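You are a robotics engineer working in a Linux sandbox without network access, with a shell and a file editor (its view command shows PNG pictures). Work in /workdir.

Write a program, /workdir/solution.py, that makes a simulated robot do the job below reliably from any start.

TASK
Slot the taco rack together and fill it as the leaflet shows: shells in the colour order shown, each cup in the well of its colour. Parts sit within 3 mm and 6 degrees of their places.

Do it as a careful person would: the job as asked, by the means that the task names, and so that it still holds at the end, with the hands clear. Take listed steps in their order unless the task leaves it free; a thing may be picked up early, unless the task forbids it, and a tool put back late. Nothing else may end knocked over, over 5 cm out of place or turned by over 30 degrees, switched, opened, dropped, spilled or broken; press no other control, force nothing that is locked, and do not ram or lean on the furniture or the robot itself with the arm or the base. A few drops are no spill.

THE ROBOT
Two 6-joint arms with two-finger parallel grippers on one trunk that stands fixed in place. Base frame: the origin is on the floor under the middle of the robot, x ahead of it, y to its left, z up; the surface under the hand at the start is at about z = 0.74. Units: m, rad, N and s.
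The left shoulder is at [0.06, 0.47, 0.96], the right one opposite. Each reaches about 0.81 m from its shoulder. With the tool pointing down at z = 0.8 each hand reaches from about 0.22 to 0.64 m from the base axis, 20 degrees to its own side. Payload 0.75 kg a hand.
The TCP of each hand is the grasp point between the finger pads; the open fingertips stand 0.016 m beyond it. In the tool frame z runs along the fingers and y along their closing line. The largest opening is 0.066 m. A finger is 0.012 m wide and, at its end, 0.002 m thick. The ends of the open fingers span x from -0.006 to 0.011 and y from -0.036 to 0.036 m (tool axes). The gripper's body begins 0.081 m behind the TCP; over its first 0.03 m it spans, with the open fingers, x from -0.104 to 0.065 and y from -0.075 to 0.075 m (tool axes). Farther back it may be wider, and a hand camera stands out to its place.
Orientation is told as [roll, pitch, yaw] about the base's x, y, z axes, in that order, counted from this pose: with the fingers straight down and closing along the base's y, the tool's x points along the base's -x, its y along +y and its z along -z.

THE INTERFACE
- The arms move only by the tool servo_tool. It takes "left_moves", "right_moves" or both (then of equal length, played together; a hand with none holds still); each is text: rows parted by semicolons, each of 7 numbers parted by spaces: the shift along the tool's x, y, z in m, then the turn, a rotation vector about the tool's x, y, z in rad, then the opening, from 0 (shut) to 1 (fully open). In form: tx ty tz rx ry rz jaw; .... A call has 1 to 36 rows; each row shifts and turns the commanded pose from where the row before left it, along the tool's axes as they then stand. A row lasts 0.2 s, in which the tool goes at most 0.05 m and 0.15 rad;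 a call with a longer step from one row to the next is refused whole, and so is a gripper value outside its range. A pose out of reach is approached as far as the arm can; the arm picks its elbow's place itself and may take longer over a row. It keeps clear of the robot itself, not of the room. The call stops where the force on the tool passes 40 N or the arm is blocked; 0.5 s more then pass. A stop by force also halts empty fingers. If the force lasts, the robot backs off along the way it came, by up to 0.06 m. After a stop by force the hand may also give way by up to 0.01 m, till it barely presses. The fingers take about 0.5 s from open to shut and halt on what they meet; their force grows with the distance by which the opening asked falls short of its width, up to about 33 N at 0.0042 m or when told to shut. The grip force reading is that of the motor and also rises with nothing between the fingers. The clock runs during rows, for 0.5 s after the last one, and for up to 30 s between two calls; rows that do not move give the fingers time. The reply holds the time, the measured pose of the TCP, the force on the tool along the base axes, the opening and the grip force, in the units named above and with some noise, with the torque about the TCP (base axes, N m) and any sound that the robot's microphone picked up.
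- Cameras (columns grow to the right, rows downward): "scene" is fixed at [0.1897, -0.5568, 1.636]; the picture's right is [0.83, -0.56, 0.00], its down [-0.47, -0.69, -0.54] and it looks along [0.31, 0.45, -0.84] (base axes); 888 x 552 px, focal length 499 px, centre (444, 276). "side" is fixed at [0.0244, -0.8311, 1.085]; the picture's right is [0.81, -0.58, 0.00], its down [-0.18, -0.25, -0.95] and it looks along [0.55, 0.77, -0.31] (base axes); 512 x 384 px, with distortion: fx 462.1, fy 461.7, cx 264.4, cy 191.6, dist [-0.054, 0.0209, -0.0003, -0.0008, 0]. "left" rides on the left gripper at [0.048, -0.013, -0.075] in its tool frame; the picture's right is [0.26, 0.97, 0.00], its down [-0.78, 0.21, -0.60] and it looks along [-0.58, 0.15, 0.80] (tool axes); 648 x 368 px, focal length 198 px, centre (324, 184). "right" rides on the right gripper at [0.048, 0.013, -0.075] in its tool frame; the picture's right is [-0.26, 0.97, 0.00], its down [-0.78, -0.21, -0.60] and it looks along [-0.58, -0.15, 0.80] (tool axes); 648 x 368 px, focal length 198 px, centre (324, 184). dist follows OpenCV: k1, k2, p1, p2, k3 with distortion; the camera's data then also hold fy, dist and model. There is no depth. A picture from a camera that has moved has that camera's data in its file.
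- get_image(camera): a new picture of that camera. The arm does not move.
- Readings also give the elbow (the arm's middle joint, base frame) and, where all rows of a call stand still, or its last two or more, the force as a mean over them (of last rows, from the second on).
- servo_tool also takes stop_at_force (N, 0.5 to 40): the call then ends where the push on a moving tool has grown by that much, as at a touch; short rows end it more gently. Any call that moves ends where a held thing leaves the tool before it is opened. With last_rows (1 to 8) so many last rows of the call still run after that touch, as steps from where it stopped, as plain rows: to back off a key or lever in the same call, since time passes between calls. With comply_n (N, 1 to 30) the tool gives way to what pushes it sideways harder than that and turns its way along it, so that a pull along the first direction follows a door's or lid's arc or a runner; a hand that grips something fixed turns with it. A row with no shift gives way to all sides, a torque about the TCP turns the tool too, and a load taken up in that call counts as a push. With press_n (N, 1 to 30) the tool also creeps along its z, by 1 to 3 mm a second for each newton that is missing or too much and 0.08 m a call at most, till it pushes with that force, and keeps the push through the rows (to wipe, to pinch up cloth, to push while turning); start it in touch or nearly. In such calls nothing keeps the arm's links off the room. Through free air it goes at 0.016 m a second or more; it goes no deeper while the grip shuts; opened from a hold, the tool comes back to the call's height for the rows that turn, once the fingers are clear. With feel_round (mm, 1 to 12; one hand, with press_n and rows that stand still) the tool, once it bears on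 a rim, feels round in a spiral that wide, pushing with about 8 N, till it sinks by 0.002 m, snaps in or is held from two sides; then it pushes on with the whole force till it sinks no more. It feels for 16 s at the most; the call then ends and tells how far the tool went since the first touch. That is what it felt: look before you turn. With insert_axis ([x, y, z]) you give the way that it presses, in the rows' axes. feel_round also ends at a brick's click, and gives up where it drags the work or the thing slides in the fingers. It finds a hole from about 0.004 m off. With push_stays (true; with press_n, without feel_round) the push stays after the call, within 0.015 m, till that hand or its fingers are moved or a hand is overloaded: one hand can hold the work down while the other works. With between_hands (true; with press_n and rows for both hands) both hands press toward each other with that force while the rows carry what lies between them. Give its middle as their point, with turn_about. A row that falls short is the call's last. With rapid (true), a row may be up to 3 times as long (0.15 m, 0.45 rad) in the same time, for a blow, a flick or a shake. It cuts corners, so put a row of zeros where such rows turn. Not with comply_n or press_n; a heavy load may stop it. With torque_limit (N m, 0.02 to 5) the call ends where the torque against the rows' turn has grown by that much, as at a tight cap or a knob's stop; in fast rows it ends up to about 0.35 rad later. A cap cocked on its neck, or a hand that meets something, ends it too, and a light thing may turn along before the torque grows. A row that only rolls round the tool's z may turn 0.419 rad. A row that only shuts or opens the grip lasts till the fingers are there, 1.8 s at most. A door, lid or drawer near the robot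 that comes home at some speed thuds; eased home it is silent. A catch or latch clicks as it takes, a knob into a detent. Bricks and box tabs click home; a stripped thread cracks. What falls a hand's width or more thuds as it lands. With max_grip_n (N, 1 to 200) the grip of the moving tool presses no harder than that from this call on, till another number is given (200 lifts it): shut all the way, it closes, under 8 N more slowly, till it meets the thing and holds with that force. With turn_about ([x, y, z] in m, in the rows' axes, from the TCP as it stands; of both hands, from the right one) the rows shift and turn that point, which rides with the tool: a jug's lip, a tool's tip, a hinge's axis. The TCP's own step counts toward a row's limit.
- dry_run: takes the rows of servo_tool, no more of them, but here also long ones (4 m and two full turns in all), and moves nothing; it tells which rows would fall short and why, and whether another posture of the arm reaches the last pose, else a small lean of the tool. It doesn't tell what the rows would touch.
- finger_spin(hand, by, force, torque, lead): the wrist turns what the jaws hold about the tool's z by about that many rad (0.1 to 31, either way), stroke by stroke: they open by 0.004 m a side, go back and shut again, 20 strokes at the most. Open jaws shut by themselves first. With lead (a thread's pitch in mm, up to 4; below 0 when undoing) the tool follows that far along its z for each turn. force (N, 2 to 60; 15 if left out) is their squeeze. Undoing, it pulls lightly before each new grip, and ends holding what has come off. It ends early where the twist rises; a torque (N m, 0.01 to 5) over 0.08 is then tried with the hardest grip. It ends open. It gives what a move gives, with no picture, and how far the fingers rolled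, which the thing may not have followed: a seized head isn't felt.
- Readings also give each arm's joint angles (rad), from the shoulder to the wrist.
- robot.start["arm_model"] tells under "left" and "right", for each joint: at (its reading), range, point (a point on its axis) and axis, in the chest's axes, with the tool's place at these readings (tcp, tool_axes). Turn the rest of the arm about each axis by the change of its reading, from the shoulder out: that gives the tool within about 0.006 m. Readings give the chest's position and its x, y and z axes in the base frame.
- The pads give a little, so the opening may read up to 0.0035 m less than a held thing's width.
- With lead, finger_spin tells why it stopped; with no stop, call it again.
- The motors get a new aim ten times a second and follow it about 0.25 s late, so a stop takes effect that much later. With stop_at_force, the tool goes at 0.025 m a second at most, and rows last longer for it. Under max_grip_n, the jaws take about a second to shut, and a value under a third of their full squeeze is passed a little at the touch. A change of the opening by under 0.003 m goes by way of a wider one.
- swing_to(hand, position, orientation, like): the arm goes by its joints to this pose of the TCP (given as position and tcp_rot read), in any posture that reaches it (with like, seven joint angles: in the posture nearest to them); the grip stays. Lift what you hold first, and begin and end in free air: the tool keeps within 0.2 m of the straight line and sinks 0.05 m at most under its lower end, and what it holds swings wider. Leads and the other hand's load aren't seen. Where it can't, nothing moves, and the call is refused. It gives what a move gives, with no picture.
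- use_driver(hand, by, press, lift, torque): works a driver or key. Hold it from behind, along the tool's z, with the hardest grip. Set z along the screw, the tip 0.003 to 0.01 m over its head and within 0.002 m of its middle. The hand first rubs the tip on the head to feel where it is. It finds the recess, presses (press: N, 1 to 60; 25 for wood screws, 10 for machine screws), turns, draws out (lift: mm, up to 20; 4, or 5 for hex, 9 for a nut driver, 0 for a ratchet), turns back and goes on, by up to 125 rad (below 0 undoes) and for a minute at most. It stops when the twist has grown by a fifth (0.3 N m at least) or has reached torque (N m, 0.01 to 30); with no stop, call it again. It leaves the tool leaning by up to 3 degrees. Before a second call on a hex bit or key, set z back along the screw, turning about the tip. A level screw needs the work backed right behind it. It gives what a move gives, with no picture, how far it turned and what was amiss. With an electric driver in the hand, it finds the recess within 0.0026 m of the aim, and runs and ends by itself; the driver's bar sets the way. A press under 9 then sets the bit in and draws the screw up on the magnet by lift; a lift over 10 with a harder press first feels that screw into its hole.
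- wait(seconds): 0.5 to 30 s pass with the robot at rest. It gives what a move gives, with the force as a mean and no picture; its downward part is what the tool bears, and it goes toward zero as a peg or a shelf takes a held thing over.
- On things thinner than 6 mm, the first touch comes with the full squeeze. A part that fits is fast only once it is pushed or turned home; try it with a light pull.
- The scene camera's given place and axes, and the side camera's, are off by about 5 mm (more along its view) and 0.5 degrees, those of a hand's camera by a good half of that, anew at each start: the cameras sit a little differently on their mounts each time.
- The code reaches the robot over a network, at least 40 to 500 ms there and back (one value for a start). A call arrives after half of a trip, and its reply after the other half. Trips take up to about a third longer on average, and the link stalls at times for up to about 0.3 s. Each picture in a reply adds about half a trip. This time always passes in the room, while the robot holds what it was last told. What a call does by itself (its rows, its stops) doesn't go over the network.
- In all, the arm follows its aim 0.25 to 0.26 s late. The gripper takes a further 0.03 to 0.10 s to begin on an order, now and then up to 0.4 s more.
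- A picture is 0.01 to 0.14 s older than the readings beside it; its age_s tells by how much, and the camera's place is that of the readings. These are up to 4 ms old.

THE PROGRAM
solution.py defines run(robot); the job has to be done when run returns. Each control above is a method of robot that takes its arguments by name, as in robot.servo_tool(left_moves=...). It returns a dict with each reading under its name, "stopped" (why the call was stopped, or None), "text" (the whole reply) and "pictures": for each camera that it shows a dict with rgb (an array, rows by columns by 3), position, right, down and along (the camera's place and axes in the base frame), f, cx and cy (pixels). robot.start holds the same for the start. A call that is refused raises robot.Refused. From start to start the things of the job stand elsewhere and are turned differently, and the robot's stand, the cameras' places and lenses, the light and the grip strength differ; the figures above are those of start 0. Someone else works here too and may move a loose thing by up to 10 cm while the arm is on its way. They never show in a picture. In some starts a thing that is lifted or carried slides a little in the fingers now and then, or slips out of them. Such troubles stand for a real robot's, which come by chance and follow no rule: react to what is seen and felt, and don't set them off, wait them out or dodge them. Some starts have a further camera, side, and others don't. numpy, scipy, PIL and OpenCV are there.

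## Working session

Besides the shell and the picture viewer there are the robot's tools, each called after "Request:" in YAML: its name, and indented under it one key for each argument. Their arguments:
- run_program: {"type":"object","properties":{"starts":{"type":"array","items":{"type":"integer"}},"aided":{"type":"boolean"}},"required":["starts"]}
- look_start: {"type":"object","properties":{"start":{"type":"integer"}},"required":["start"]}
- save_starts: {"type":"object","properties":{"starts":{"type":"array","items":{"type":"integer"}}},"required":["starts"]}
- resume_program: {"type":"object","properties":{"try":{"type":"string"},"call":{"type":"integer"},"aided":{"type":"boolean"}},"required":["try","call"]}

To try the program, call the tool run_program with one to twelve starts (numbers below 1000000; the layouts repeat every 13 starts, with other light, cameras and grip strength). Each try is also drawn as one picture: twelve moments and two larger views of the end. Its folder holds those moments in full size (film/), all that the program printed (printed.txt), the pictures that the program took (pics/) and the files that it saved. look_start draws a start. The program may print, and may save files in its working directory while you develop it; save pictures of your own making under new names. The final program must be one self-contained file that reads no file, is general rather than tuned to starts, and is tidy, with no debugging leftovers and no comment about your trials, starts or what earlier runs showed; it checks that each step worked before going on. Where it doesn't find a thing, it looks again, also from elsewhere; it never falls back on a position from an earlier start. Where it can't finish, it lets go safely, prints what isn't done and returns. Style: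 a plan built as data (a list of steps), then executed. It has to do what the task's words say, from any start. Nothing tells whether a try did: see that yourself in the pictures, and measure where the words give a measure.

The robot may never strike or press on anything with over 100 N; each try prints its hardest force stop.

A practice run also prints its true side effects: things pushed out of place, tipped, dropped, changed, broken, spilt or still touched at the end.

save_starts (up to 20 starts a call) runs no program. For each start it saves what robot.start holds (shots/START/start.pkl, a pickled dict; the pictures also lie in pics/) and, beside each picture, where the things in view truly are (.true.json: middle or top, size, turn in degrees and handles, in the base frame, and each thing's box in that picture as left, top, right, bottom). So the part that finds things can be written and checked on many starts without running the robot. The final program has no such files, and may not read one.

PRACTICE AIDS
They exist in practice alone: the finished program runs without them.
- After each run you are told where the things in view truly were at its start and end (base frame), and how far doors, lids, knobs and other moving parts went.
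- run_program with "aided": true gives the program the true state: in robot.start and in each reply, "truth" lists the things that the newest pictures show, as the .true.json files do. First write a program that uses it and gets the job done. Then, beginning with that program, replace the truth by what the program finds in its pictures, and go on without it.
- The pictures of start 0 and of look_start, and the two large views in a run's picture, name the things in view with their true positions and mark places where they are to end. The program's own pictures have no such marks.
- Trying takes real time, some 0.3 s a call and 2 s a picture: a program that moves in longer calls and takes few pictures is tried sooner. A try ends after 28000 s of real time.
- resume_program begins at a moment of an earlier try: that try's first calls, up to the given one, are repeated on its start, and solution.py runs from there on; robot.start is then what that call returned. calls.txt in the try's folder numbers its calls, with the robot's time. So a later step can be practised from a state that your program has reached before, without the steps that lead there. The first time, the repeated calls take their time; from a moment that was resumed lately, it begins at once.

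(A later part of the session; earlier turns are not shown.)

```bash
cd /workdir/dev; cat src/f_things.py; cat src/g_plan.py
```

```text
# ---------------------------------------------------------------- the things, and how each is held and set in

TIP = np.array([3, 0, 14.5]) * MM
STANDING = frame(Z * TABLE)
SHELL_JAWS, CRADLE = 0.045, 0.0322
HALF_TURNS = flat(0, 0, 0, np.array([0, np.pi]))

# tool: where the hand goes to take the thing; held: where it is once the thing has settled between the pads
Grips = namedtuple('Grips', 'tool held cost')
# way: poses of a part in its seat's frame; gate: the height that it must have sunk below at their end
Stage = namedtuple('Stage', 'way gate')
# way: poses of the tool in a shell's frame; jaws, closed: the opening before and on the way; after: where the shell ends
Tug = namedtuple('Tug', 'way jaws closed after')


@dataclass(eq=False)
class Kind:
    name: str
    shape: Shape
    key: tuple  # a colour, and a point that shows it
    twins: np.ndarray  # the turns that leave it looking the same
    grips: Grips = None
    jaws: float = OPEN  # the opening to take it with
    release: float = OPEN  # the opening to let it go with
    widths: tuple = (0, 0)  # between which the opening reads while it is held
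    hover: np.ndarray = None  # where it is lined up, in its seat's frame
    stages: tuple = ()
    stands: bool = False  # whether it may be put down on the table
    cradle: float = 0.0  # the opening at which it hangs between the fingers, if it must not be squeezed
    play: tuple = (2, 0.6, 2, 1.2, 3, 0.8)  # how far it may be off in the fingers, in mm and degrees on its own axes
    leeway: float = 4 * MM  # how far off it may seem once it has sunk into a seat, most of which leave it no play

    def __post_init__(self):
        self.points = spread_over(self.shape, max(0.015, self.shape.radius / 8))
        self.sole = self.shape.corners[self.shape.corners[:, 2] < 0.1 * MM]
        self.middle = (self.shape.corners.min(0) + self.shape.corners.max(0)) / 2

    def height(self, pose):
        """How high its sole is at a pose: at the highest, or in the middle if it hangs free to level itself."""
        return pose[2, 3] if self.cradle else carry(pose, self.sole)[:, 2].max()


@dataclass(eq=False)
class Seat:
    name: str
    kind: Kind
    place: np.ndarray  # in the board's frame


class Thing:
    """A thing whose place is told in the frame of its bearer: another thing, an arm, or (None) the room."""

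    def __init__(self, kind, place=frame((9, 0, TABLE)), bearer=None):
        self.kind, self.place, self.bearer, self.lost = kind, place, bearer, bearer is None

    @property
    def pose(self):
        return self.place if self.bearer is None else self.bearer.pose @ self.place

    @property
    def body(self):
        return self.kind.shape, self.pose

    @property
    def root(self):
        return self.bearer.root if isinstance(self.bearer, Thing) else self

    def put(self, pose, bearer):
        self.place, self.bearer = pose if bearer is None else inverse(bearer.pose) @ pose, bearer


def level(pose):
    return flat(*pose[:2, 3], TABLE, yaw_of(pose))


def pinch(point, tilt, heading=0.0):
    """The tool's pose with its fingertips at a point, closing across the heading."""
    return pointing(point, heading, tilt) @ frame(-TIP)


def squared(place):
    """A held thing's place in the tool frame, put midway between the pads and parallel to them."""
    across = place[:3, 1]
    return frame(place[:3, 3] * (1, 0, 1), turn(np.cross(across, Y * np.sign(across[1]))) @ place[:3, :3])


def collect(choices):
    return Grips(*map(np.array, zip(*choices)))


def plate_grips():
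    return collect((pinch((0, 0, 0.026), tilt * DEG),) * 2 + (((tilt - 10) / 30) ** 2,) for tilt in range(-20, 41, 10))


def cup_grips():
    return collect((pointing((0, 0, 0.033), 0, tilt * DEG),) * 2 + (((tilt - 10) / 25) ** 2,) for tilt in range(0, 41, 10))


def cradling(tilt, along=0.0):
    """A shell is brittle. The fingers close loosely round it, and as they rise its flared rims lodge between them."""
    rims = np.array([-8.8 if tilt else 2.5, 0, -2]) * MM
    held = pointing((along, 0, 0.061 - 7 * along ** 2), 0, tilt * DEG) @ frame(-rims)
    return raised(held, -15 * MM), held


def shell_grips():
    return collect((*cradling(tilt), (tilt / 18) ** 2) for tilt in (0, 12, 24, 35, 42, 48))


def shell_tugs():
    """Ways to bring a far shell nearer: one open finger swings it round by its end, or it is drawn along the table."""
    for end, wall, skew, tilt in itertools.product(HALF_TURNS, (1, -1), (0, 20, 40), (20, 33, 45)):
        heading = wall * skew * DEG
        tool = flat(-0.068, wall * 0.010, 0.008, heading) @ pinch((0.012, wall * (0.009 - OPEN / 2), 0), tilt * DEG)
        stroke = about(Z, heading / 3) @ Y * -wall * 0.055
        swung = flat(0.05, 0, 0, wall * 22 * DEG) @ frame(X * -0.05)
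        yield Tug(end @ frame(np.outer((0, 0.5, 1, 0.85), stroke)) @ tool, OPEN, OPEN, end @ swung @ end)
    for end, tilt in itertools.product(HALF_TURNS, (35, 42, 48)):
        way = frame([(0, 0, 0), (0, 0, 0.02), (-0.06, 0, 0.02), (-0.06, 0, 0.003)]) @ cradling(tilt, -0.02)[0]
        yield Tug(end @ way, SHELL_JAWS, CRADLE, end @ frame(X * -0.06) @ end)


def board_pinches():
    """(tool, opening, cost) of the pinches on the web between the wells and on the walls round them."""
    walls = [(0.1285, 0, 0, 0.050, 0.5)]
    for side in (1, -1):
        walls += [(0.1613, 0.035 * side, np.pi / 2, 0.040, 1), (0.1285, 0.066 * side, 0, 0.038, 1)]
    for (x, y, heading, jaws, cost), flip, tilt in itertools.product(walls, (0, np.pi), np.array([-15, 0, 15, 30, 40]) * DEG):
        point = carry(flat(x, y, 10 * MM + 5 * MM * abs(np.sin(tilt)), heading + flip), X * 3 * MM * np.tan(tilt))
        yield pinch(point, tilt, heading=heading + flip), jaws, cost + (tilt / 0.5) ** 2


def over(height, across=0.0, lean=0.0):
    """A pose near a seat, in mm and degrees."""
    return frame((0, across * MM, height * MM), about(X, -lean * DEG))


def shell_kind(tone):
    return Kind(f'{tone} shell', make_shell(tone), (tone, (0, 0, 0.03)), HALF_TURNS, shell_grips(), SHELL_JAWS, 0.038,
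                (CRADLE - 1.6 * MM, CRADLE + 1.4 * MM), over(38), (Stage([over(9)], 0.016), Stage([over(-4)], 0.004)),
                stands=True, cradle=CRADLE, play=(3, 0.8, 4, 2, 4, 1.5), leeway=2.5 * MM)


def cup_kind(tone, glaze):
    return Kind(f'{tone} cup', make_cup(glaze), (tone, (0, 0, 0.035)), flat(0, 0, 0, np.arange(24) * 15 * DEG), cup_grips(),
                OPEN, 0.064, (0.044, 0.060), over(16), (Stage([over(-4)], 0.0045),), stands=True)


BOARD_KIND = Kind('board', BOARD, ('red', (*WELLS['red'], 0.015)), SAME[None])
HOLDER_KIND = Kind('holder', HOLDER, ('orange', (0, -0.0175, 0.04)), SAME[None])
LEAFLET_KIND = Kind('leaflet', LEAFLET, ('paper', (0.066, 0, 0.13)), SAME[None])
TURNTABLE_KIND = Kind('turntable', TURNTABLE, ('wood', (0, 0.088, 0.014)), SAME[None])
# A foot comes down leaning, with one edge in its slot, and is pushed to the slot's far side before it is set upright.
FOOT_KIND = Kind('cross foot', FOOT, ('orange', (0, 0, 0.02)), HALF_TURNS, plate_grips(), 0.022, 0.018, (0.002, 0.008),
                 over(14, -1.8, 4), (Stage([over(4, -1.8, 4), over(3, 3.2, 4), over(0, 1.5), over(-5)], 0.0038),))
RAIL_KIND = Kind('notched rail', RAIL, ('teal', (0, 0, 0.01)), HALF_TURNS, plate_grips(), 0.022, 0.018, (0.002, 0.008),
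                 over(42), (Stage([over(23)], 0.030), Stage([over(5)], 0.011), Stage([over(-4)], 0.004)))
YELLOW_SHELL, PURPLE_SHELL = shell_kind('yellow'), shell_kind('purple')
RED_CUP, GREEN_CUP = cup_kind('red', 'salsa'), cup_kind('green', 'green')
BOARD_PINCHES = list(board_pinches())
SHELL_TUGS = list(shell_tugs())

HOLDER_STOCK = [(FOOT_KIND, -0.0525), (FOOT_KIND, -0.0175), (RAIL_KIND, 0.0175), (RAIL_KIND, 0.0525)]
LOOSE_STOCK = [YELLOW_SHELL, YELLOW_SHELL, PURPLE_SHELL, PURPLE_SHELL, RED_CUP, GREEN_CUP]

# The leaflet's steps, as places in the board's frame. Bays count from the end without wells.
SEATS = [
    Seat('the outer cross foot', FOOT_KIND, flat(SLOTS[0], 0, 0.011, np.pi / 2)),
    Seat('the inner cross foot', FOOT_KIND, flat(SLOTS[1], 0, 0.011, np.pi / 2)),
    Seat('the first rail', RAIL_KIND, flat(-0.036, -0.0304, 0.018, 0)),
    Seat('the second rail', RAIL_KIND, flat(-0.036, 0.0304, 0.018, 0)),
    Seat('a yellow shell in bay 1', YELLOW_SHELL, flat(-0.111, 0, 0.032, np.pi / 2)),
    Seat('a yellow shell in bay 3', YELLOW_SHELL, flat(-0.011, 0, 0.032, np.pi / 2)),
    Seat('a purple shell in bay 2', PURPLE_SHELL, flat(-0.061, 0, 0.032, np.pi / 2)),
    Seat('a purple shell in bay 4', PURPLE_SHELL, flat(0.039, 0, 0.032, np.pi / 2)),
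    Seat('the red cup', RED_CUP, flat(*WELLS['red'], 0.009, 0)),
    Seat('the green cup', GREEN_CUP, flat(*WELLS['green'], 0.009, 0)),
]
RACK_SEATS, FILLING_SEATS = SEATS[:4], SEATS[4:]


def seat_for(thing):
    return next(seat for seat in SEATS if seat.kind is thing.kind)


def misplacement(kind, place, seat_place):
    """How far a part's middle is from its seat's, and by what angle it is turned from it."""
    off = inverse(seat_place) @ place
    angle = lean_of(off) if len(kind.twins) > 2 else min(norm(turn_of((off @ twin)[:3, :3])) for twin in kind.twins)
    return norm(carry(off, kind.middle) - kind.middle), angle


# ---------------------------------------------------------------- planning

PALM_FLOOR = (Shape(prism(oblong(2, 3), TABLE, TABLE + 0.02)), SAME)
PARKING_COST = 5.0
REGRIP_COST = 3.0
HAUL_COST = 9.0
HAUL_STEPS = 14
SIGHT_ANGLE = 12 * DEG

Choice = namedtuple('Choice', 'cost side grip tool')
Haul = namedtuple('Haul', 'cost way side pinch steps in_the_way')


def nearness(tools, jaws, bodies):
    """The cost of how near the hand comes to the bodies at tool poses."""
    return (crowding(clearance(carry(tools, finger_points(jaws)), bodies), 0, 6 * MM)
            + crowding(clearance(carry(tools, PALM_POINTS), [*bodies, PALM_FLOOR]), 6 * MM, 22 * MM))


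def awkwardness(side, tools, jaws=OPEN, bodies=()):
    """The cost of working at tool poses: the arm's strain there and just above, and the hand's nearness to the bodies."""
    every = tools.reshape(-1, 4, 4)
    costs = np.zeros(len(every))
    for batch in batches(np.arange(len(every)), 3000):
        costs[batch] = strain(side, every[batch])
        able = batch[np.isfinite(costs[batch])]
        costs[able] += strain(side, raised(every[able], 0.05)) / 3
        if bodies:
            costs[able] += nearness(every[able], jaws, bodies)
    return costs.reshape(tools.shape[:-2])


def taking(side, kind, poses, bodies=()):
    """The cost of taking a thing at poses, for each twin and grip."""
    tools = poses[..., None, None, :, :] @ (kind.twins[:, None] @ kind.grips.tool)
    return awkwardness(side, tools, kind.jaws, bodies) + kind.grips.cost


def leaving(side, kind, poses, bodies=(), neighbours=()):
    """The least cost of leaving a thing at poses, for each grip; neighbours are bodies in the thing's own frame.

    It weighs more than taking, as the hand needs room to make up for how the thing sits in it.
    """
    grips = kind.twins[:, None] @ kind.grips.held
    costs = awkwardness(side, poses[..., None, None, :, :] @ grips, kind.release, bodies)
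    if neighbours:
        costs += nearness(STANDING @ grips, kind.release, [(shape, STANDING @ place) for shape, place in neighbours])
    return 1.5 * costs.min(-2)


def best_carry(kind, start, end, bodies):
    """The arm and the grip that best take a thing from one pose to another."""
    choices = []
    for side in SHOULDERS:
        costs = taking(side, kind, start, bodies) + leaving(side, kind, end, bodies)
        twin, grip = np.unravel_index(costs.argmin(), costs.shape)
        choices.append(Choice(costs.min(), side, grip, kind.twins[twin] @ kind.grips.tool[grip]))
    return min(choices, key=lambda choice: choice.cost)


def handiness(thing, pose, bodies=()):
    """The least cost of taking a thing at a pose."""
    return min(taking(side, thing.kind, pose, bodies).min() for side in SHOULDERS)


def best_stopover(kind, start, end, poses, bodies):
    """(cost, pose) of the best of the poses to put a thing down at on its way; it may change hands there.

    With no end given, it is only to be out of the way and easy to take again.
    """
    fetching = {side: taking(side, kind, start, bodies).min(0) for side in SHOULDERS}
    setting = {side: leaving(side, kind, end, bodies) if end is not None else 0 for side in SHOULDERS}

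    def costs(poses, bodies):
        return (np.min([(fetching[side] + leaving(side, kind, poses, bodies)).min(-1) for side in SHOULDERS], 0)
                + np.min([(taking(side, kind, poses, bodies).min(-2) + setting[side]).min(-1) for side in SHOULDERS], 0)
                + 5 * np.linalg.norm(poses[:, :3, 3] - start[:3, 3], axis=1))

    hopes, best = costs(poses, ()), (np.inf, None)
    for batch in np.array_split(np.argsort(hopes), len(poses) // 12 + 1)[:20]:
        if not len(batch) or hopes[batch[0]] >= best[0]:
            break
        best = cheapest([best, *zip(costs(poses[batch], bodies), poses[batch])])
    return best


def remoteness(kind, pose):
    """How far the nearer arm must stretch to take a thing with the fingers tilted most."""
    tools = pose @ kind.twins @ kind.grips.tool[-1]
    return min(np.linalg.norm(wrist_of(side, tools), axis=-1).min() for side in SHOULDERS)


def best_tug(thing, bodies):
    """(cost, side, tug) of the tug that best brings a shell toward where it can be taken."""
    kind, pose, options = thing.kind, thing.pose, []
    for side, tug in itertools.product(SHOULDERS, SHELL_TUGS):
        after = pose @ tug.after
        cost = awkwardness(side, pose @ tug.way, tug.jaws, bodies).max() / 2
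        if np.isfinite(cost):
            gain = remoteness(kind, pose) - remoteness(kind, after)
            cost += min(handiness(thing, after, bodies), 50 - gain / 0.002 if gain > 0.003 else np.inf)
            cost += crowding(clearance(carry(after, kind.points), bodies[len(FURNITURE):]), 3 * MM, 0.025)
        options.append((cost, side, tug))
    return cheapest(options)


def building_effort(stations, seats, things, bodies=()):
    """The cost of filling the seats with the board at each station; the worse of two like parts counts."""
    total = np.zeros(len(stations))
    for seat in seats:
        able, kind, costs = np.isfinite(total), seat.kind, []
        rack = [(other.kind.shape, inverse(seat.place) @ other.place) for other in SEATS[:SEATS.index(seat)]]
        setting = {side: leaving(side, kind, stations[able] @ seat.place, bodies, rack) for side in SHOULDERS}
        for thing in (thing for thing in things if thing.kind is kind):
            nearer = min(SHOULDERS, key=lambda side: norm(thing.pose[:3, 3] - SHOULDERS[side]))
            fetching = {side: taking(side, kind, thing.pose).min(0) for side in SHOULDERS}
            if kind.stands:
                by_stopover = min(handiness(thing, thing.pose), 20) + PARKING_COST + 2 + kind.grips.cost
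                fetching = {side: np.minimum(fetching[side], by_stopover + PARKING_COST * (side != nearer)) for side in SHOULDERS}
            costs.append(np.min([(fetching[side] + setting[side]).min(-1) for side in SHOULDERS], 0))
        total[able] += np.max(costs, 0)
    return total


def room_round_board(poses, points):
    """How far the points stay from the board's outline, for each pose of the board."""
    views, points = inverse(poses).reshape(-1, 4, 4), np.c_[points, np.ones(len(points))].T
    rooms = np.zeros(len(views))
    for batch in batches(np.arange(len(views)), 300):
        rooms[batch] = np.maximum(*(abs(views[batch, axis] @ points) - BOARD_SIZE[axis] / 2 for axis in (0, 1))).min(1)
    return rooms.reshape(poses.shape[:-2])


def board_ways(start, stations):
    """Curved ways of the board to stations, and their costs: short ones on which it trails its wells are best."""
    handle, rng = X * WELLS['red'][0], np.random.default_rng(0)
    first, last = carry(start, handle), carry(stations, [handle])
    bend = (first + last) / 2 + rng.normal(0, 0.06, last.shape) * (1, 1, 0)
    t = np.linspace(0, 1, HAUL_STEPS + 1)[:, None]
    points = (1 - t) ** 2 * first + 2 * t * (1 - t) * bend + t ** 2 * last
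    yaws = yaw_of(start) + wrap(yaw_of(stations) - yaw_of(start))[:, None] * t.T ** rng.uniform(1, 2, (len(stations), 1))
    ways = frame(points, about(Z, yaws)) @ frame(-handle)
    skids = (inverse(ways[:, :-1]) @ ways[:, 1:])[..., 1, 3] - 0.06 * np.diff(yaws)
    return ways, 12 * np.linalg.norm(np.diff(points, axis=1), axis=2).sum(1) + 20 * abs(skids).sum(1) + np.ptp(yaws, axis=1)


def pinching(boards, riders, bodies=()):
    """The cost of pinching the board at poses, for each arm and pinch; riders are bodies in the board's frame."""
    pinches, jaws, own = map(np.array, zip(*BOARD_PINCHES))
    own = own + nearness(STANDING @ pinches, jaws.max(), [(shape, STANDING @ place) for shape, place in riders])
    return np.array([awkwardness(side, boards @ pinches[:, None], jaws.max(), bodies) for side in SHOULDERS]) + own[:, None]


def first_pull(way, bodies, riders, loose):
    """(cost, side, pinch, steps, things that hinder it) of the first of the few easy pulls that take the board along a way."""
    costs, tools = pinching(way, riders, bodies), way @ np.array([pinch[0] for pinch in BOARD_PINCHES])[:, None]
    able, hindrance = np.isfinite(costs).any(0), np.zeros((len(loose), *tools.shape[:2]))
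    for row, thing in zip(hindrance, loose):
        row[able] = np.minimum(nearness(tools[able], OPEN, [thing.body]), 2 * PARKING_COST)
    costs += hindrance.sum(0)
    rest = np.zeros(len(way))
    for start in range(len(way) - 2, -1, -1):
        pulls = np.maximum.accumulate(costs[..., start:], axis=2)[..., 1:] / 2 + REGRIP_COST + rest[start + 1:]
        rest[start], (side, pinch, last) = pulls.min(), np.unravel_index(pulls.argmin(), pulls.shape)
    hinder = hindrance[:, pinch, :last + 2].max(1) > PARKING_COST
    return rest[0], list(SHOULDERS)[side], BOARD_PINCHES[pinch], last + 1, list(itertools.compress(loose, hinder))


def best_stations(start, barriers, bodies, seats, later, parts, built):
    """The board's pose and the most promising others, with the cost of filling the seats there.

    To that comes what the later seats cost more than they need to, or else another haul with the built bodies aboard.
    """
    spots = np.vstack([grid((0.26, 0.49), (-0.23, 0.24), 0.025), start[:2, 3] + grid((-0.03, 0.04), (-0.03, 0.04), 0.03)])
    stations = flat(*spots.T[..., None], TABLE, yaw_of(start) + np.arange(-170, 171, 10) * DEG).reshape(-1, 4, 4)
    for points in barriers:
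        stations = stations[room_round_board(stations, points) > 0.02]
    stations = np.concatenate([start[None], stations])
    efforts, afterward = building_effort(stations, seats, parts), building_effort(stations, later, parts)
    able = np.isfinite(efforts)
    afterward -= min(afterward.min(), 1000)
    afterward[able] = np.minimum(afterward[able], HAUL_COST + np.minimum(pinching(stations[able], built).min((0, 1)), 100))
    ways = 10 * np.linalg.norm(stations[:, :3, 3] - start[:3, 3], axis=1) + 2 * abs(wrap(yaw_of(stations) - yaw_of(start)))
    chosen = [0] + [index for index in np.argsort(efforts + afterward + ways) if ways[index] > 0.2][:300]
    return stations[chosen], building_effort(stations[chosen], seats, parts, bodies) + afterward[chosen]


def plan_haul(board, seats, later, parts, things, worth):
    """The best way to slide the board to where the seats can be filled; None if that would not save a cost of worth."""
    loose = [thing for thing in parts if thing.bearer is None and thing.kind.stands]
    fixed = [thing for thing in things if thing not in loose and thing.root is not board and not isinstance(thing.bearer, Arm)]
    riders = [(thing.kind.shape, thing.place) for thing in things if thing.bearer is board]
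    bodies = FURNITURE + [thing.body for thing in fixed]
    barriers = [points[points[:, 2] < TABLE + 0.06] for points in (carry(thing.pose, thing.kind.points) for thing in fixed)]
    barriers.append(at_height(grid((TABLE_FRONT, TABLE_FRONT + MM), (-0.5, 0.5), 0.01), TABLE))
    start = level(board.pose)
    built = riders + [(seat.kind.shape, seat.place) for seat in seats]
    stations, efforts = best_stations(start, barriers, bodies, seats, later, parts, built)
    chosen = np.tile(np.arange(1, len(stations)), 10)
    ways, costs = board_ways(start, stations[chosen])
    costs += efforts[chosen]
    for points in barriers:
        rooms = room_round_board(ways, points)
        costs += crowding(rooms - np.minimum(rooms[:, :1] - 0.025, 0), 0.012, 0.025).max(1)
    swept = np.zeros((len(loose), len(ways)), bool)
    for row, thing in zip(swept, loose):
        rooms = room_round_board(ways, carry(thing.pose, thing.kind.points))
        row[:] = rooms.min(1) < np.minimum(rooms[:, 0] - 3 * MM, 0.02)
    costs += PARKING_COST * swept.sum(0)
    best, to_beat = None, efforts[0] - worth
    for index in np.argsort(costs)[:150]:
        if costs[index] + REGRIP_COST >= to_beat:
            break
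        cost, side, pinch, steps, hinder = first_pull(ways[index], bodies, riders, list(itertools.compress(loose, ~swept[:, index])))
        if costs[index] + cost < to_beat:
            to_beat = costs[index] + cost
            best = Haul(to_beat, ways[index], side, pinch, steps, hinder + list(itertools.compress(loose, swept[:, index])))
    return best


def viewpoints(arm, target, distances=(0.2, 0.24, 0.29), twists=(0,)):
    """Tool poses from which the hand's camera sees a point just over the fingertips."""
    away = target - SHOULDERS[arm.side]
    sight = about(Y, -SIGHT_ANGLE) @ Z
    return np.array([pointing(target, np.arctan2(away[1], away[0]) + swing * DEG, (90 - elevation) * DEG - SIGHT_ANGLE)
                     @ frame(rotation=about(Z, twist * DEG)) @ frame(-arm.mount[:3, 3] - distance * sight)
                     for swing, elevation, distance, twist
                     in itertools.product(range(-60, 61, 20), (22, 32, 45, 60), distances, twists)])


def doubt(view, shape, pose, slack, others):
    """How far (in mm, squared) a shape's ends might still be off once it is fitted to the view."""
    marks = visible_marks(view, [(shape, SAME)], pose, others, pitch=6.0)
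    slopes = leverage(view, marks, pose)[marks.outline] @ slack if len(marks.point) else np.zeros((0, slack.shape[1]))
    scaled = slack * np.repeat([1, shape.radius], 3)[:, None] / MM
    return np.trace(scaled @ np.linalg.inv(slopes.T @ slopes + np.eye(slack.shape[1])) @ scaled.T)


def hand_points(width):
    return np.vstack([finger_points(width), PALM_POINTS])


def clear_way(side, start, end, points, bodies, routes, margin=0.022):
    """The lowest way between two tool poses that keeps the points, which ride with the tool, clear; or None."""
    for height, router in itertools.product(np.arange(min(start[2, 3], end[2, 3]), TABLE + 0.36, 0.02), routes):
        ends = [within_reach(side, raised(pose, height - pose[2, 3])) if height > pose[2, 3] else pose for pose in (start, end)]
        middle = router(side, *ends)
        way = line(start, ends[0], 0.03) + middle + line(ends[1], end, 0.025)
        if (np.isfinite(strain(side, np.array(way), spare=1)).all() and smooth(side, way)
                and clearance(carry(np.array([ends[0]] + middle), points), bodies).min() > margin):
            return way
    return None
```

```bash
cd /workdir/dev; cat src/e_arm.py | sed -n 1,215p; cat sc.py; cat hook.py
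```

```text
# ---------------------------------------------------------------- the arms

SHOULDERS = {'left': np.array([0.06, 0.47, 0.96]), 'right': np.array([0.06, -0.47, 0.96])}
UPPER_ARM, FOREARM, HAND, CRANK = 0.30585, 0.300, 0.1997, 0.1962
JOINT_LOW = np.array([-2.9, -1.7, 0.1, -2.1, 0.27, -2.85])
JOINT_HIGH = np.array([2.9, 1.14, 3.0, 2.1, 2.12, 2.85])
JOINT_ROOM = np.array([0.2, 0.2, 0.1, 0.8, 0.33, 1.0])
REACH = 0.578
OPEN = 0.066
DOWN = np.diag([-1.0, 1.0, -1.0])
WIND_UP = np.array([5, 14, 8, 6, 6, 6]) * 1e-3
BIAS_LIMITS = np.array([0.015] * 3 + [0.03] * 3)
OFFSET_SIZES = np.array([0.02, 0.015, 0.015, 0.04, 0.04, 0.08])


class Trouble(Exception):
    """Something did not go as it should."""


def links_at(side, joints):
    """The poses of the upper arm, the forearm and the tool, each with z along it."""
    upper = frame(SHOULDERS[side], about(Z, joints[0]) @ about(Y, joints[1] + CRANK))
    fore = upper @ frame(Z * UPPER_ARM, about(Y, joints[2] - CRANK))
    hand = fore @ frame(Z * FOREARM, about(Z, joints[3]) @ about(Y, joints[4]) @ about(Z, joints[5]))
    return upper, fore, hand @ frame(Z * HAND)


def tool_at(side, joints):
    return links_at(side, joints)[2]


def wrist_of(side, tools):
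    return tools[..., :3, 3] - HAND * tools[..., :3, 2] - SHOULDERS[side]


def joints_for(side, tools):
    x, y, z = np.moveaxis(wrist_of(side, tools), -1, 0)
    bend = np.arccos(np.clip((x * x + y * y + z * z - UPPER_ARM ** 2 - FOREARM ** 2) / (2 * UPPER_ARM * FOREARM), -1, 1))
    swing = np.arctan2(y, x)
    lift = np.arctan2(np.hypot(x, y), z) - np.arctan2(FOREARM * np.sin(bend), UPPER_ARM + FOREARM * np.cos(bend))
    hand = about(Y, -lift - bend) @ about(Z, -swing) @ tools[..., :3, :3]
    return np.stack([swing, lift - CRANK, bend + CRANK, np.arctan2(hand[..., 1, 2], hand[..., 0, 2]),
                     np.arccos(np.clip(hand[..., 2, 2], -1, 1)), np.arctan2(hand[..., 2, 1], -hand[..., 2, 0])], -1)


def strain(side, tools, spare=0.0):
    """How awkward poses are for the arm; endless where it can't take them, even with the spare share of its margins."""
    stretch = np.linalg.norm(wrist_of(side, tools), axis=-1)
    costs, near = np.full(stretch.shape, np.inf), stretch < REACH + 0.01 * spare
    joints = joints_for(side, tools[near])
    rooms = np.minimum(joints - JOINT_LOW, JOINT_HIGH - joints)
    costs[near] = crowding(REACH - stretch[near], -0.01 * spare, 0.03) + crowding(rooms, -0.07 * spare, JOINT_ROOM).sum(-1)
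    return costs


def smooth(side, poses):
    """Whether the arm can go through the poses with no joint having to jump."""
    return abs(np.diff(joints_for(side, np.array(poses)), axis=0)).max(initial=0) < 0.4


def within_reach(side, tool):
    """The pose, drawn toward the shoulder as far as the arm's length asks."""
    wrist = wrist_of(side, tool)
    over = norm(wrist[:2]) - np.sqrt(max((REACH - MM) ** 2 - wrist[2] ** 2, 0))
    return frame(np.r_[-unit(wrist[:2]) * max(over, 0), 0]) @ tool


def lag(joints, way):
    """How far each joint's aim must lead it, against weight and friction, when it turns that way."""
    out = UPPER_ARM * np.sin(joints[1] + CRANK) + FOREARM * np.sin(joints[1] + joints[2])
    return (np.array([0, 1.5 - 43 * out, -4, 0, 0, 0]) + way * np.array([2, 2 + 27 * out, 6.7, 3.3, 3, 2])) * 1e-3


def pointing(position, heading, tilt=0.0):
    """A tool pose with the camera behind it, looking along the heading, and the fingers tilted that way."""
    return frame(position, about(Z, heading) @ about(Y, -tilt) @ DOWN)


def twist_and_lean(side, tool):
    """The tool's turn about the vertical, counted round from the arm's bearing, and its lean within that."""
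    rotation = tool[:3, :3] @ DOWN
    wrist = wrist_of(side, tool)
    bearing = np.arctan2(wrist[1], wrist[0])
    twist = bearing + wrap(np.arctan2(rotation[1, 0] - rotation[0, 1], rotation[0, 0] + rotation[1, 1]) - bearing)
    return np.r_[twist, turn_of(about(Z, -twist) @ rotation)]


def shares(count):
    """Shares of a way that start and end gently."""
    return (1 - np.cos(np.pi * np.arange(1, count + 1) / count)) / 2


def line(start, end, pace=0.02):
    """Poses on the straight way between two, with at most about pace metres from one to the next."""
    step = gap(start, end)
    count = int(np.ceil(1.5 * max(norm(step[:3]), 0.3 * norm(step[3:]), 1e-6) / pace))
    return [nudged(start, step * share) for share in shares(count)]


def steady_line(start, end, pace):
    """Poses on the straight way between two, evenly spaced."""
    step = gap(start, end)
    count = int(np.ceil(max(norm(step[:3]), 0.15 * norm(step[3:]), 1e-6) / pace))
    return [nudged(start, step * (index + 1) / count) for index in range(count)]


def route(side, start, end, pace=0.03):
    """Poses on a way that stays within reach and unwinds the wrist; what is upright at both ends stays so."""
    ends = np.array([np.r_[(wrist_of(side, tool) + SHOULDERS[side])[:2], tool[2, 3], twist_and_lean(side, tool)]
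                     for tool in (start, end)])
    step = ends[1] - ends[0]
    length = max(norm(step[:3]), norm(end[:3, 3] - start[:3, 3]), 0.3 * norm(step[3:]), 1e-6)
    poses = []
    for share in shares(int(np.ceil(1.5 * length / pace))):
        x, y, z, twist, *lean = ends[0] + step * share
        rotation = about(Z, twist) @ turn(lean) @ DOWN
        poses.append(within_reach(side, frame((x + HAND * rotation[0, 2], y + HAND * rotation[1, 2], z), rotation)))
    return poses


def joint_route(side, start, end, pace=0.08):
    """Poses on the way on which all joints turn evenly."""
    first, last = joints_for(side, np.array([start, end]))
    count = int(np.ceil(1.5 * max(*abs(last - first) * (1.6, 1.6, 1.2, 1, 1, 0.8), 1e-6) / pace))
    return [tool_at(side, first + (last - first) * share) for share in shares(count)]


def drawn_mount(side):
    s = 1 if side == 'left' else -1
    return camera_pose({'position': (0.0482, -0.0126 * s, -0.0745), 'right': (0.2560 * s, 0.9667, 0),
                        'down': (-0.7757, 0.2053 * s, -0.5968), 'along': (-0.5769, 0.1528 * s, 0.8024)})


class Arm:
    """One arm with its camera. Poses are true ones: the offsets of the joints' readings are allowed for."""

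    def __init__(self, robot, side):
        self.robot, self.side, self.sign = robot, side, 1 if side == 'left' else -1
        self.offsets, self.bias, self.way = np.zeros(6), np.zeros(6), np.zeros(6)
        self.mount, self.gain, self.jaw = drawn_mount(side), None, 1.0
        self.lens = Picture(robot.start['pictures'][side], SAME)
        self.read(robot.start)
        self.lose_track()

    def read(self, reply):
        roll, pitch, yaw = reply[self.side + '_tcp_rot']
        self.reading = frame(reply[self.side + '_position'], about(Z, yaw) @ about(Y, pitch) @ about(X, roll) @ DOWN)
        self.joints = joints_for(self.side, self.reading)
        self.width = reply[self.side + '_width']

    def lose_track(self):
        """Go on from the measured pose, where the robot's commanded pose isn't known."""
        self.aim, self.goal, self.passed, self.on_track = self.reading, self.pose, self.joints, False

    def swing(self, pose):
        """Go to a pose by the joints, through free air; the commanded pose is known again after that."""
        joints = joints_for(self.side, pose) - self.offsets
        aim = tool_at(self.side, joints + lag(joints, 0))
        orientation = Rotation.from_matrix(aim[:3, :3] @ DOWN).as_euler('xyz')
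        posture = np.insert(joints * (-self.sign, 1, 1, -self.sign, 1, -self.sign), 2, 0)
        self.read(self.robot.swing_to(hand=self.side, position=aim[:3, 3].tolist(), orientation=orientation.tolist(),
                                      like=posture.tolist()))
        self.aim, self.goal, self.passed, self.bias, self.on_track = aim, pose, joints, np.zeros(6), True

    @property
    def pose(self):
        return tool_at(self.side, self.joints + self.offsets)

    @property
    def bodies(self):
        upper, fore, tool = links_at(self.side, self.joints + self.offsets)
        return [(LINK, upper), (LINK, fore)] + hand_bodies(self.width, tool)

    def send(self, aims):
        """Command the poses, one a row, and take the readings after them."""
        rows, last = [], self.aim
        for aim in aims:
            step = gap(last, aim)
            count = int(np.ceil(max(norm(step[:3]) / 0.048, norm(step[3:]) / 0.145, 1e-9)))
            for _ in range(count):
                local = (step.reshape(2, 3) @ last[:3, :3]).ravel() / count
                last = nudged(last, step / count)
                rows.append((' '.join(f'{value:.6f}' for value in (*local, self.jaw)), last))
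        for first in range(0, len(rows), 36):
            texts, poses = zip(*rows[first:first + 36])
            reply = self.robot.servo_tool(**{self.side + '_moves': ';'.join(texts)})
            self.read(reply)
            self.aim = poses[-1]
            if reply['stopped'] or 'out of reach' in reply['text']:
                self.lose_track()
                raise Trouble(f'the {self.side} arm stopped: {reply["stopped"] or "out of reach"}')

    def follow(self, poses):
        """Go through the poses, leading each joint by its lag."""
        if np.isinf(strain(self.side, np.array(poses[-1:]), spare=1)).any() or not smooth(self.side, poses):
            raise Trouble(f'the {self.side} arm cannot reach there')
        aims = []
        for pose in poses:
            wanted = joints_for(self.side, nudged(pose, self.bias)) - self.offsets
            moves = abs(wanted - self.passed) > 1.5e-3
            self.way = np.where(moves, np.sign(wanted - self.passed), self.way)
            self.passed = np.where(moves, wanted, self.passed)
            aims.append(tool_at(self.side, wanted + lag(wanted, self.way)))
        self.goal = poses[-1]
        self.send(aims)

    def shift(self, pose, pace=0.02):
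        self.follow(line(self.goal, pose, pace))

    def settle(self, pose, tolerance, tries=5):
        """Bring the hand within the tolerance of a pose in free air, each joint set to carry on downward."""
        joints = joints_for(self.side, pose)
        wind_up = WIND_UP * np.where(joints_for(self.side, raised(pose, -0.01)) - joints < -1.5e-3, -1, 1)
"""seated-shell measurement cases"""
exec(open('/workdir/dev/lg.py').read())
import re,os
BAD={'025_start131','025_start133','025_start136','025_start138','032_start144','032_start146','032_start151'}
def tp_(t): return flat(*t['centre'][:2],t['foot_top_z'][0],t['yaw']*DEG)
def scases():
    p='/workdir/dev/scases.pkl'; C=pickle.load(open(p,'rb')) if os.path.exists(p) else {}; n0=len(C)
    for f in sorted(glob.glob('/workdir/runs/*/notes.txt')):
        run=f.split('/')[-2]
        if run in C or int(run[:3])<25 or 25<int(run[:3])<31 or run in BAD: continue
        lines=open(f).read().split('\n'); L=log(run); V=views(run); out=[]; step=''
        for i,l in enumerate(lines):
            if ' STEP ' in l: step=l
            m=re.match(r'\[(\d+) \d+s\] SITS (a \w+ shell in bay \d) (\w+)',l)
            if not m: continue
            c=int(m[1]); seat=next(s for s in SEATS if s.name==m[2])
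            vs=[v for v in V if c-1<=v['call']<=c and v['tag']=='measure' and v['things'][v['thing']][0]==seat.kind.name and norm((v['things'][0][1]@seat.place)[:2,3]-v['things'][v['thing']][1][:2,3])<.02]
            if not vs: continue
            vs=list({v['call']:v for v in vs}.values()); T=[t for v in vs for t in L[v['call']][2].get('truth') or []]
            B=vs[-1]['things'][0][1]; S=vs[-1]['things'][vs[-1]['thing']][1]
            tb=[t for t in T if t['name']=='taco board']; ts=[t for t in T if t['name']=='taco shell' and norm(t['centre'][:2]-S[:2,3])<.025]
            if not tb or not ts or ts[0]['tilt']>2: continue
            TB=tp_(tb[0]); TB=TB@HALF_TURNS[1] if abs(wrap(yaw_of(TB)-yaw_of(B)))>2 else TB
            ys=[wrap(t['yaw']*DEG-yaw_of(TB),np.pi) for t in {str(t['centre']):t for t in T}.values() if t['name'] in('notched rail','cross foot') and norm(t['centre'][:2]-B[:2,3])<.2]
            TB=TB@flat(0,0,0,np.clip(np.sum(ys)/(len(ys)+2),-.4*DEG,.4*DEG))
            true=(carry(inverse(TB),ts[0]['centre'])-seat.place[:3,3])[:2]*1e3; est=(carry(inverse(B)@S,seat.kind.middle)-seat.place[:3,3])[:2]*1e3
            prev=' '.join(lines[max(0,i-6):i]); when='review' if 'look the rack' in step else 'after' if 'let go' in prev else 'close' if 'watch' in prev else 'held'
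            out.append(dict(run=run,call=c,seat=seat.name,when=when,ok=m[3]=='True',true=true,est=est,views=vs,data=[L[v['call']][2]['pictures'][v['camera']] for v in vs]))
        C[run]=out
    if len(C)>n0: pickle.dump(C,open(p,'wb'))
    return [c for cs in C.values() for c in cs]
def cp(c): return [Picture(dec(d),v['pose'],v['gain'],[(NAMED[k],p) for k,p in v['blockers']]) for d,v in zip(c['data'],c['views'])]
def rms(a): return np.sqrt((np.array(a)**2).mean(0))


# ---------------------------------------------------------------- development harness
import pickle, time, traceback, builtins
np.set_printoptions(linewidth=220, suppress=True, precision=1)
LOG, NOTES, CALLS, STATE, VIEWS = [], [], [0], {'truth': [], 'clock': 0, 'job': None}, []
STOP_AFTER = None


def note(*a):
    NOTES.append('[%d %.0fs] ' % (CALLS[0], STATE['clock']) + ' '.join(('%.2f' % x) if isinstance(x, float) else str(x) for x in a))


def print(*a):
    note('PRINT', *a); builtins.print(*a)


class Spy:
    def __init__(s, robot):
        s.robot, s.start, s.Refused = robot, robot.start, robot.Refused
        LOG.append(('start', {}, robot.start))

    def __getattr__(s, name):
        def call(**k):
            r = getattr(s.robot, name)(**k)
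            CALLS[0] += 1
            STATE['clock'] = r.get('clock', STATE['clock'])
            if name == 'get_image': STATE['truth'] = r.get('truth') or []
            if r.get('stopped'): note('STOPPED', r['stopped'])
            for l in r['text'].split('\n'):
                if 'sound' in l or 'heard' in l: note('SOUND', l)
            keep = dict(r)
            if r.get('pictures'):
                keep['pictures'] = {c: {**d, 'rgb': cv2.imencode('.png', np.asarray(d['rgb']))[1]} for c, d in r['pictures'].items()}
            LOG.append((name, k, keep))
            return r
        return call


TRUE_NAME = {'board': 'taco board', 'holder': 'slotted holder', 'yellow shell': 'taco shell', 'purple shell': 'taco shell',
             'red cup': 'salsa cup', 'green cup': 'guacamole cup'}


def tpose(t):
    y = t['yaw'] * DEG + (np.pi / 2 if t['name'] in ('cross foot', 'taco shell', 'slotted holder') else 0)
    return flat(*t['centre'], y)


def versus(thing, pose=None):
    """estimate minus truth, in the thing's axes"""
    pose = thing.pose if pose is None else pose
    c = pose @ frame(thing.kind.middle)
    ts = [t for t in STATE['truth'] if t['name'] == TRUE_NAME.get(thing.kind.name, thing.kind.name)]
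    if not ts: return 'T?'
    t = min(ts, key=lambda t: norm(c[:3, 3] - t['centre']))
    d = (c[:3, 3] - t['centre']) @ c[:3, :3]
    return 'T%s y%.0f t%s' % (np.round(d * 1e3).astype(int), wrap(yaw_of(c) - yaw_of(tpose(t)), np.pi) / DEG * (len(thing.kind.twins) < 3), t['tilt'])


def show(step):
    return '%s%s' % (step[:3] * 1e3, step[3:] / DEG)


def spy_on(owner, name, after, before=None):
    inner = getattr(owner, name) if not isinstance(owner, dict) else owner[name]
    def outer(*a, **k):
        token = before(*a, **k) if before else None
        r = inner(*a, **k)
        after(r, token, *a, **k)
        return r
    if isinstance(owner, dict): owner[name] = outer
    else: setattr(owner, name, outer)


def snap(job, picture, thing, tag):
    pictures = picture if isinstance(picture, list) else [picture]
    for p in pictures:
        VIEWS.append(dict(call=p.call, camera=p.camera, pose=p.pose.copy(), gain=p.gain_, tag=tag, thing=job.things.index(thing),
                          blockers=[([k for k, s in NAMED.items() if s is sh][0], q) for sh, q in p.blockers],
                          things=[(t.kind.name, t.pose.copy()) for t in job.things]))


NAMED = {'f1': FINGERS[1], 'f-1': FINGERS[-1], 'palm': PALM, 'wrist': WRIST, 'link': LINK, 'trunk': TRUNK[0]}
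G_ = globals()
nothing = lambda *a, **k: None
def tagpic(r, _, arm):
    r.call, r.camera, r.gain_ = CALLS[0], arm.side, arm.gain
spy_on(Arm, 'look', tagpic)
spy_on(Job, '__init__', lambda r, _, job, robot: STATE.update(job=job))
spy_on(Bench, 'candidates', lambda r, _, job, pic, th, *a: note('  cand', th.kind.name, ' | '.join('%.2f %s %s' % (m, np.round(p[:2, 3] * 100).astype(int), versus(th, p)) for m, p in sorted(r, key=lambda o: -o[0]) if m > .2)))
spy_on(Bench, 'fit_near', lambda r, _, job, arm, pic, th, guess, *a: note('  fit', arm.side[0], th.kind.name, 'merit', float(r[0]), 'sup', r[1].support, r[1].count, show(gap(guess, r[1].pose)), versus(th, r[1].pose)))
spy_on(Bench, 'sight', lambda r, _, job, arm, pic, th, *a, **k: snap(job, pic, th, 'sight'))
spy_on(Bench, 'anchor', lambda r, old, job, arm, pic: r or note('  anchor failed', arm.side))
def after_measure(r, old, job, th, pics, slack):
    snap(job, pics, th, 'measure')
    near = min((s for s in SEATS if s.kind is th.kind), key=lambda s: norm((job.board.pose @ s.place)[:3, 3] - th.pose[:3, 3]))
    off = min((gap(SAME, inverse(job.board.pose @ near.place @ tw) @ th.pose) for tw in th.kind.twins), key=lambda g: norm(g[3:]))
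    note('  meas', th.kind.name, len(pics), 'sup', float(r), 'd', show(gap(SAME, inverse(old) @ th.place)), ('seat ' + show(off)) if norm(off[:3]) < .08 else '', versus(th), 'B', versus(job.board))
spy_on(Bench, 'measure', after_measure, lambda job, th, *a: th.place)
spy_on(Arm, 'settle', lambda r, c, arm, pose, *a: note('  settle', arm.side[0], CALLS[0] - c, show(gap(pose, arm.pose)), 'bias', show(arm.bias)), lambda *a: CALLS[0])
spy_on(Job, 'tug', nothing, lambda job, th, side, tug: note('tug', th.kind.name, side, th.pose[:2, 3] * 100, yaw_of(th.pose) / DEG, 'tilt', np.arccos(-tug.way[0][2, 2]) / DEG, 'draw' * (tug.closed < OPEN)))
spy_on(Arm, 'swing', nothing, lambda arm, p: note('swing', arm.side))
spy_on(Arm, 'set_jaws', lambda r, _, arm, w, **k: w in (0, CRADLE) and note('  shut', arm.width * 1e3, show(gap(arm.goal, arm.pose))))
spy_on(G_, 'find_mount', lambda r, _, side, *a: note('mount', side, float(r[1]), show(gap(drawn_mount(side), r[0]))))
spy_on(G_, 'find_offsets', lambda r, _, s, b: len(s) % 5 or note('offsets', r[0]['left'] * 1e3, r[0]['right'] * 1e3, r[2]))
spy_on(G_, 'plan_haul', lambda r, _, *a: note('haul', r and (round(float(r.cost), 1), r.way[-1][:2, 3] * 100, round(yaw_of(r.way[-1]) / DEG), r.side, r.pinch[1:], int(r.steps), [t.kind.name for t in r.in_the_way])))
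spy_on(Job, 'pick', nothing, lambda job, th, c: note('pick', th.kind.name, c.side, 'cost', float(c.cost), 'grip', int(c.grip), th.pose[:2, 3] * 100))
spy_on(Job, 'put_down', nothing, lambda job, arm, th, p: note('put down', th.kind.name, p[:2, 3] * 100))
spy_on(Job, 'let_go', nothing, lambda job, arm, th, p: note('let go'))
spy_on(Job, 'lower', lambda r, *a: note('lowered', r), lambda *a: note('lower'))
spy_on(Bench, 'watch', lambda r, _, job, arm, th, pose, *a: note('watch', r, 'range', norm((arm.pose @ arm.mount)[:3, 3] - pose[:3, 3]), carry(inverse(pose), (arm.pose @ arm.mount)[:3, 3]) * 100))
CHECKS, RESUME = {}, None
def checkpoint(job, step):
    ref = lambda b: None if b is None else b.side if isinstance(b, Arm) else job.things.index(b)
    CHECKS[CALLS[0]] = pickle.dumps(dict(step=step.name, call=CALLS[0], scene_pose=job.scene_pose,
        arms={s: {k: v for k, v in vars(a).items() if k not in ('robot', 'lens')} for s, a in job.arms.items()},
        lens={s: (a.lens.f, a.lens.centre, a.lens.size) for s, a in job.arms.items()},
        things=[(t.place, ref(t.bearer), t.lost) for t in job.things], filled={k: ref(t) for k, t in job.filled.items()}))
def restore(job, d):
    ref = lambda b: None if b is None else job.arms[b] if isinstance(b, str) else job.things[b]
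    for s, a in job.arms.items():
        vars(a).update(d['arms'][s]); a.lens = View(SAME, *d['lens'][s])
    for t, (p, b, l) in zip(job.things, d['things']): t.place, t.bearer, t.lost = p, ref(b), l
    job.scene_pose, job.filled = d['scene_pose'], {k: ref(t) for k, t in d['filled'].items()}
    LOG.extend([LOG[0]] * d['call']); CALLS[0] = d['call']
    job.overview()
def before_step(job, step, *a):
    if RESUME and not CHECKS: restore(job, RESUME)
    STATE['step'] = step
    checkpoint(job, step)
    note('STEP', step.name)
    if STOP_AFTER is not None and STOP_AFTER in STATE.get('last', ''): raise SystemExit
    STATE['last'] = step.name
spy_on(Job, 'sits', lambda r, _, job, th, seat, *a, **k: note('SITS', seat.name, r))
spy_on(Job, 'recover', lambda r, _, job, **k: (checkpoint(job, STATE['step']), note('RECOVERED')))
spy_on(Job, 'set_in', nothing, lambda job, *a: (checkpoint(job, STATE['step']), note('SET_IN')))
spy_on(G_, 'carry_out', nothing, before_step)
real_run = run


def end_state(spy):
    truth = spy.get_image(camera='scene').get('truth')
    if not truth: return
    boards = [t for t in truth if t['name'] == 'taco board']
    if not boards: return builtins.print('END no board')
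    B = flat(*boards[0]['centre'][:2], TABLE, boards[0]['yaw'] * DEG)
    if STATE['job'] and abs(wrap(yaw_of(B) - yaw_of(STATE['job'].board.pose))) > 2: B = B @ HALF_TURNS[1]
    out = []
    for seat in SEATS:
        c = carry(seat.place, seat.kind.middle)
        ts = [t for t in truth if t['name'] == TRUE_NAME.get(seat.kind.name, seat.kind.name)]
        if not ts: out.append('?'); continue
        t = min(ts, key=lambda t: norm(carry(inverse(B), t['centre']) - c))
        d = (carry(inverse(B), t['centre']) - c) * 1e3
        y = wrap(yaw_of(tpose(t)) - yaw_of(B @ seat.place), np.pi) / DEG * (len(seat.kind.twins) < 3)
        out.append('--' if norm(d) > 30 else '%.0f,%.0f,%.0f' % tuple(d) + ('y%.0f' % y if abs(y) > 2.5 else '') + ('t%d' % t['tilt'] if t['tilt'] > 2 else '') + '!' * (norm(d) > 3 or abs(y) > 6 or t['tilt'] > 6))
    print('END ' + ' '.join(out).replace('-0', '0'))


def run(robot):
    t = time.time()
    try:
        spy = Spy(robot)
        if RESUME:
            del PLAN[:[s.name for s in PLAN].index(RESUME['step'])]
            blank = dict(rgb=np.zeros((4, 4, 3), np.uint8), f=1, cx=1, cy=1, position=Z, right=X, down=Y, along=Z)
            spy.start = {'pictures': {c: blank for c in ('scene', 'left', 'right')}}
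            for s in SHOULDERS: spy.start.update({s + '_position': X, s + '_tcp_rot': X, s + '_width': 0})
        real_run(spy)
        end_state(spy)
    except SystemExit:
        pass
    except Exception:
        note(traceback.format_exc())
        builtins.print(traceback.format_exc()[-500:])
    import resource
    note('wall %.0f cpu %.0f MB %d' % (time.time() - t, time.process_time(), resource.getrusage(0).ru_maxrss // 1024))
    builtins.print(NOTES[-1])
    if not G_.get('REPLAY'):
        pickle.dump(LOG, open('log.pkl', 'wb'))
        pickle.dump(VIEWS, open('views.pkl', 'wb'))
        pickle.dump(CHECKS, open('checks.pkl', 'wb'))
        open('notes.txt', 'w').write('\n'.join(NOTES) + '\n')
```

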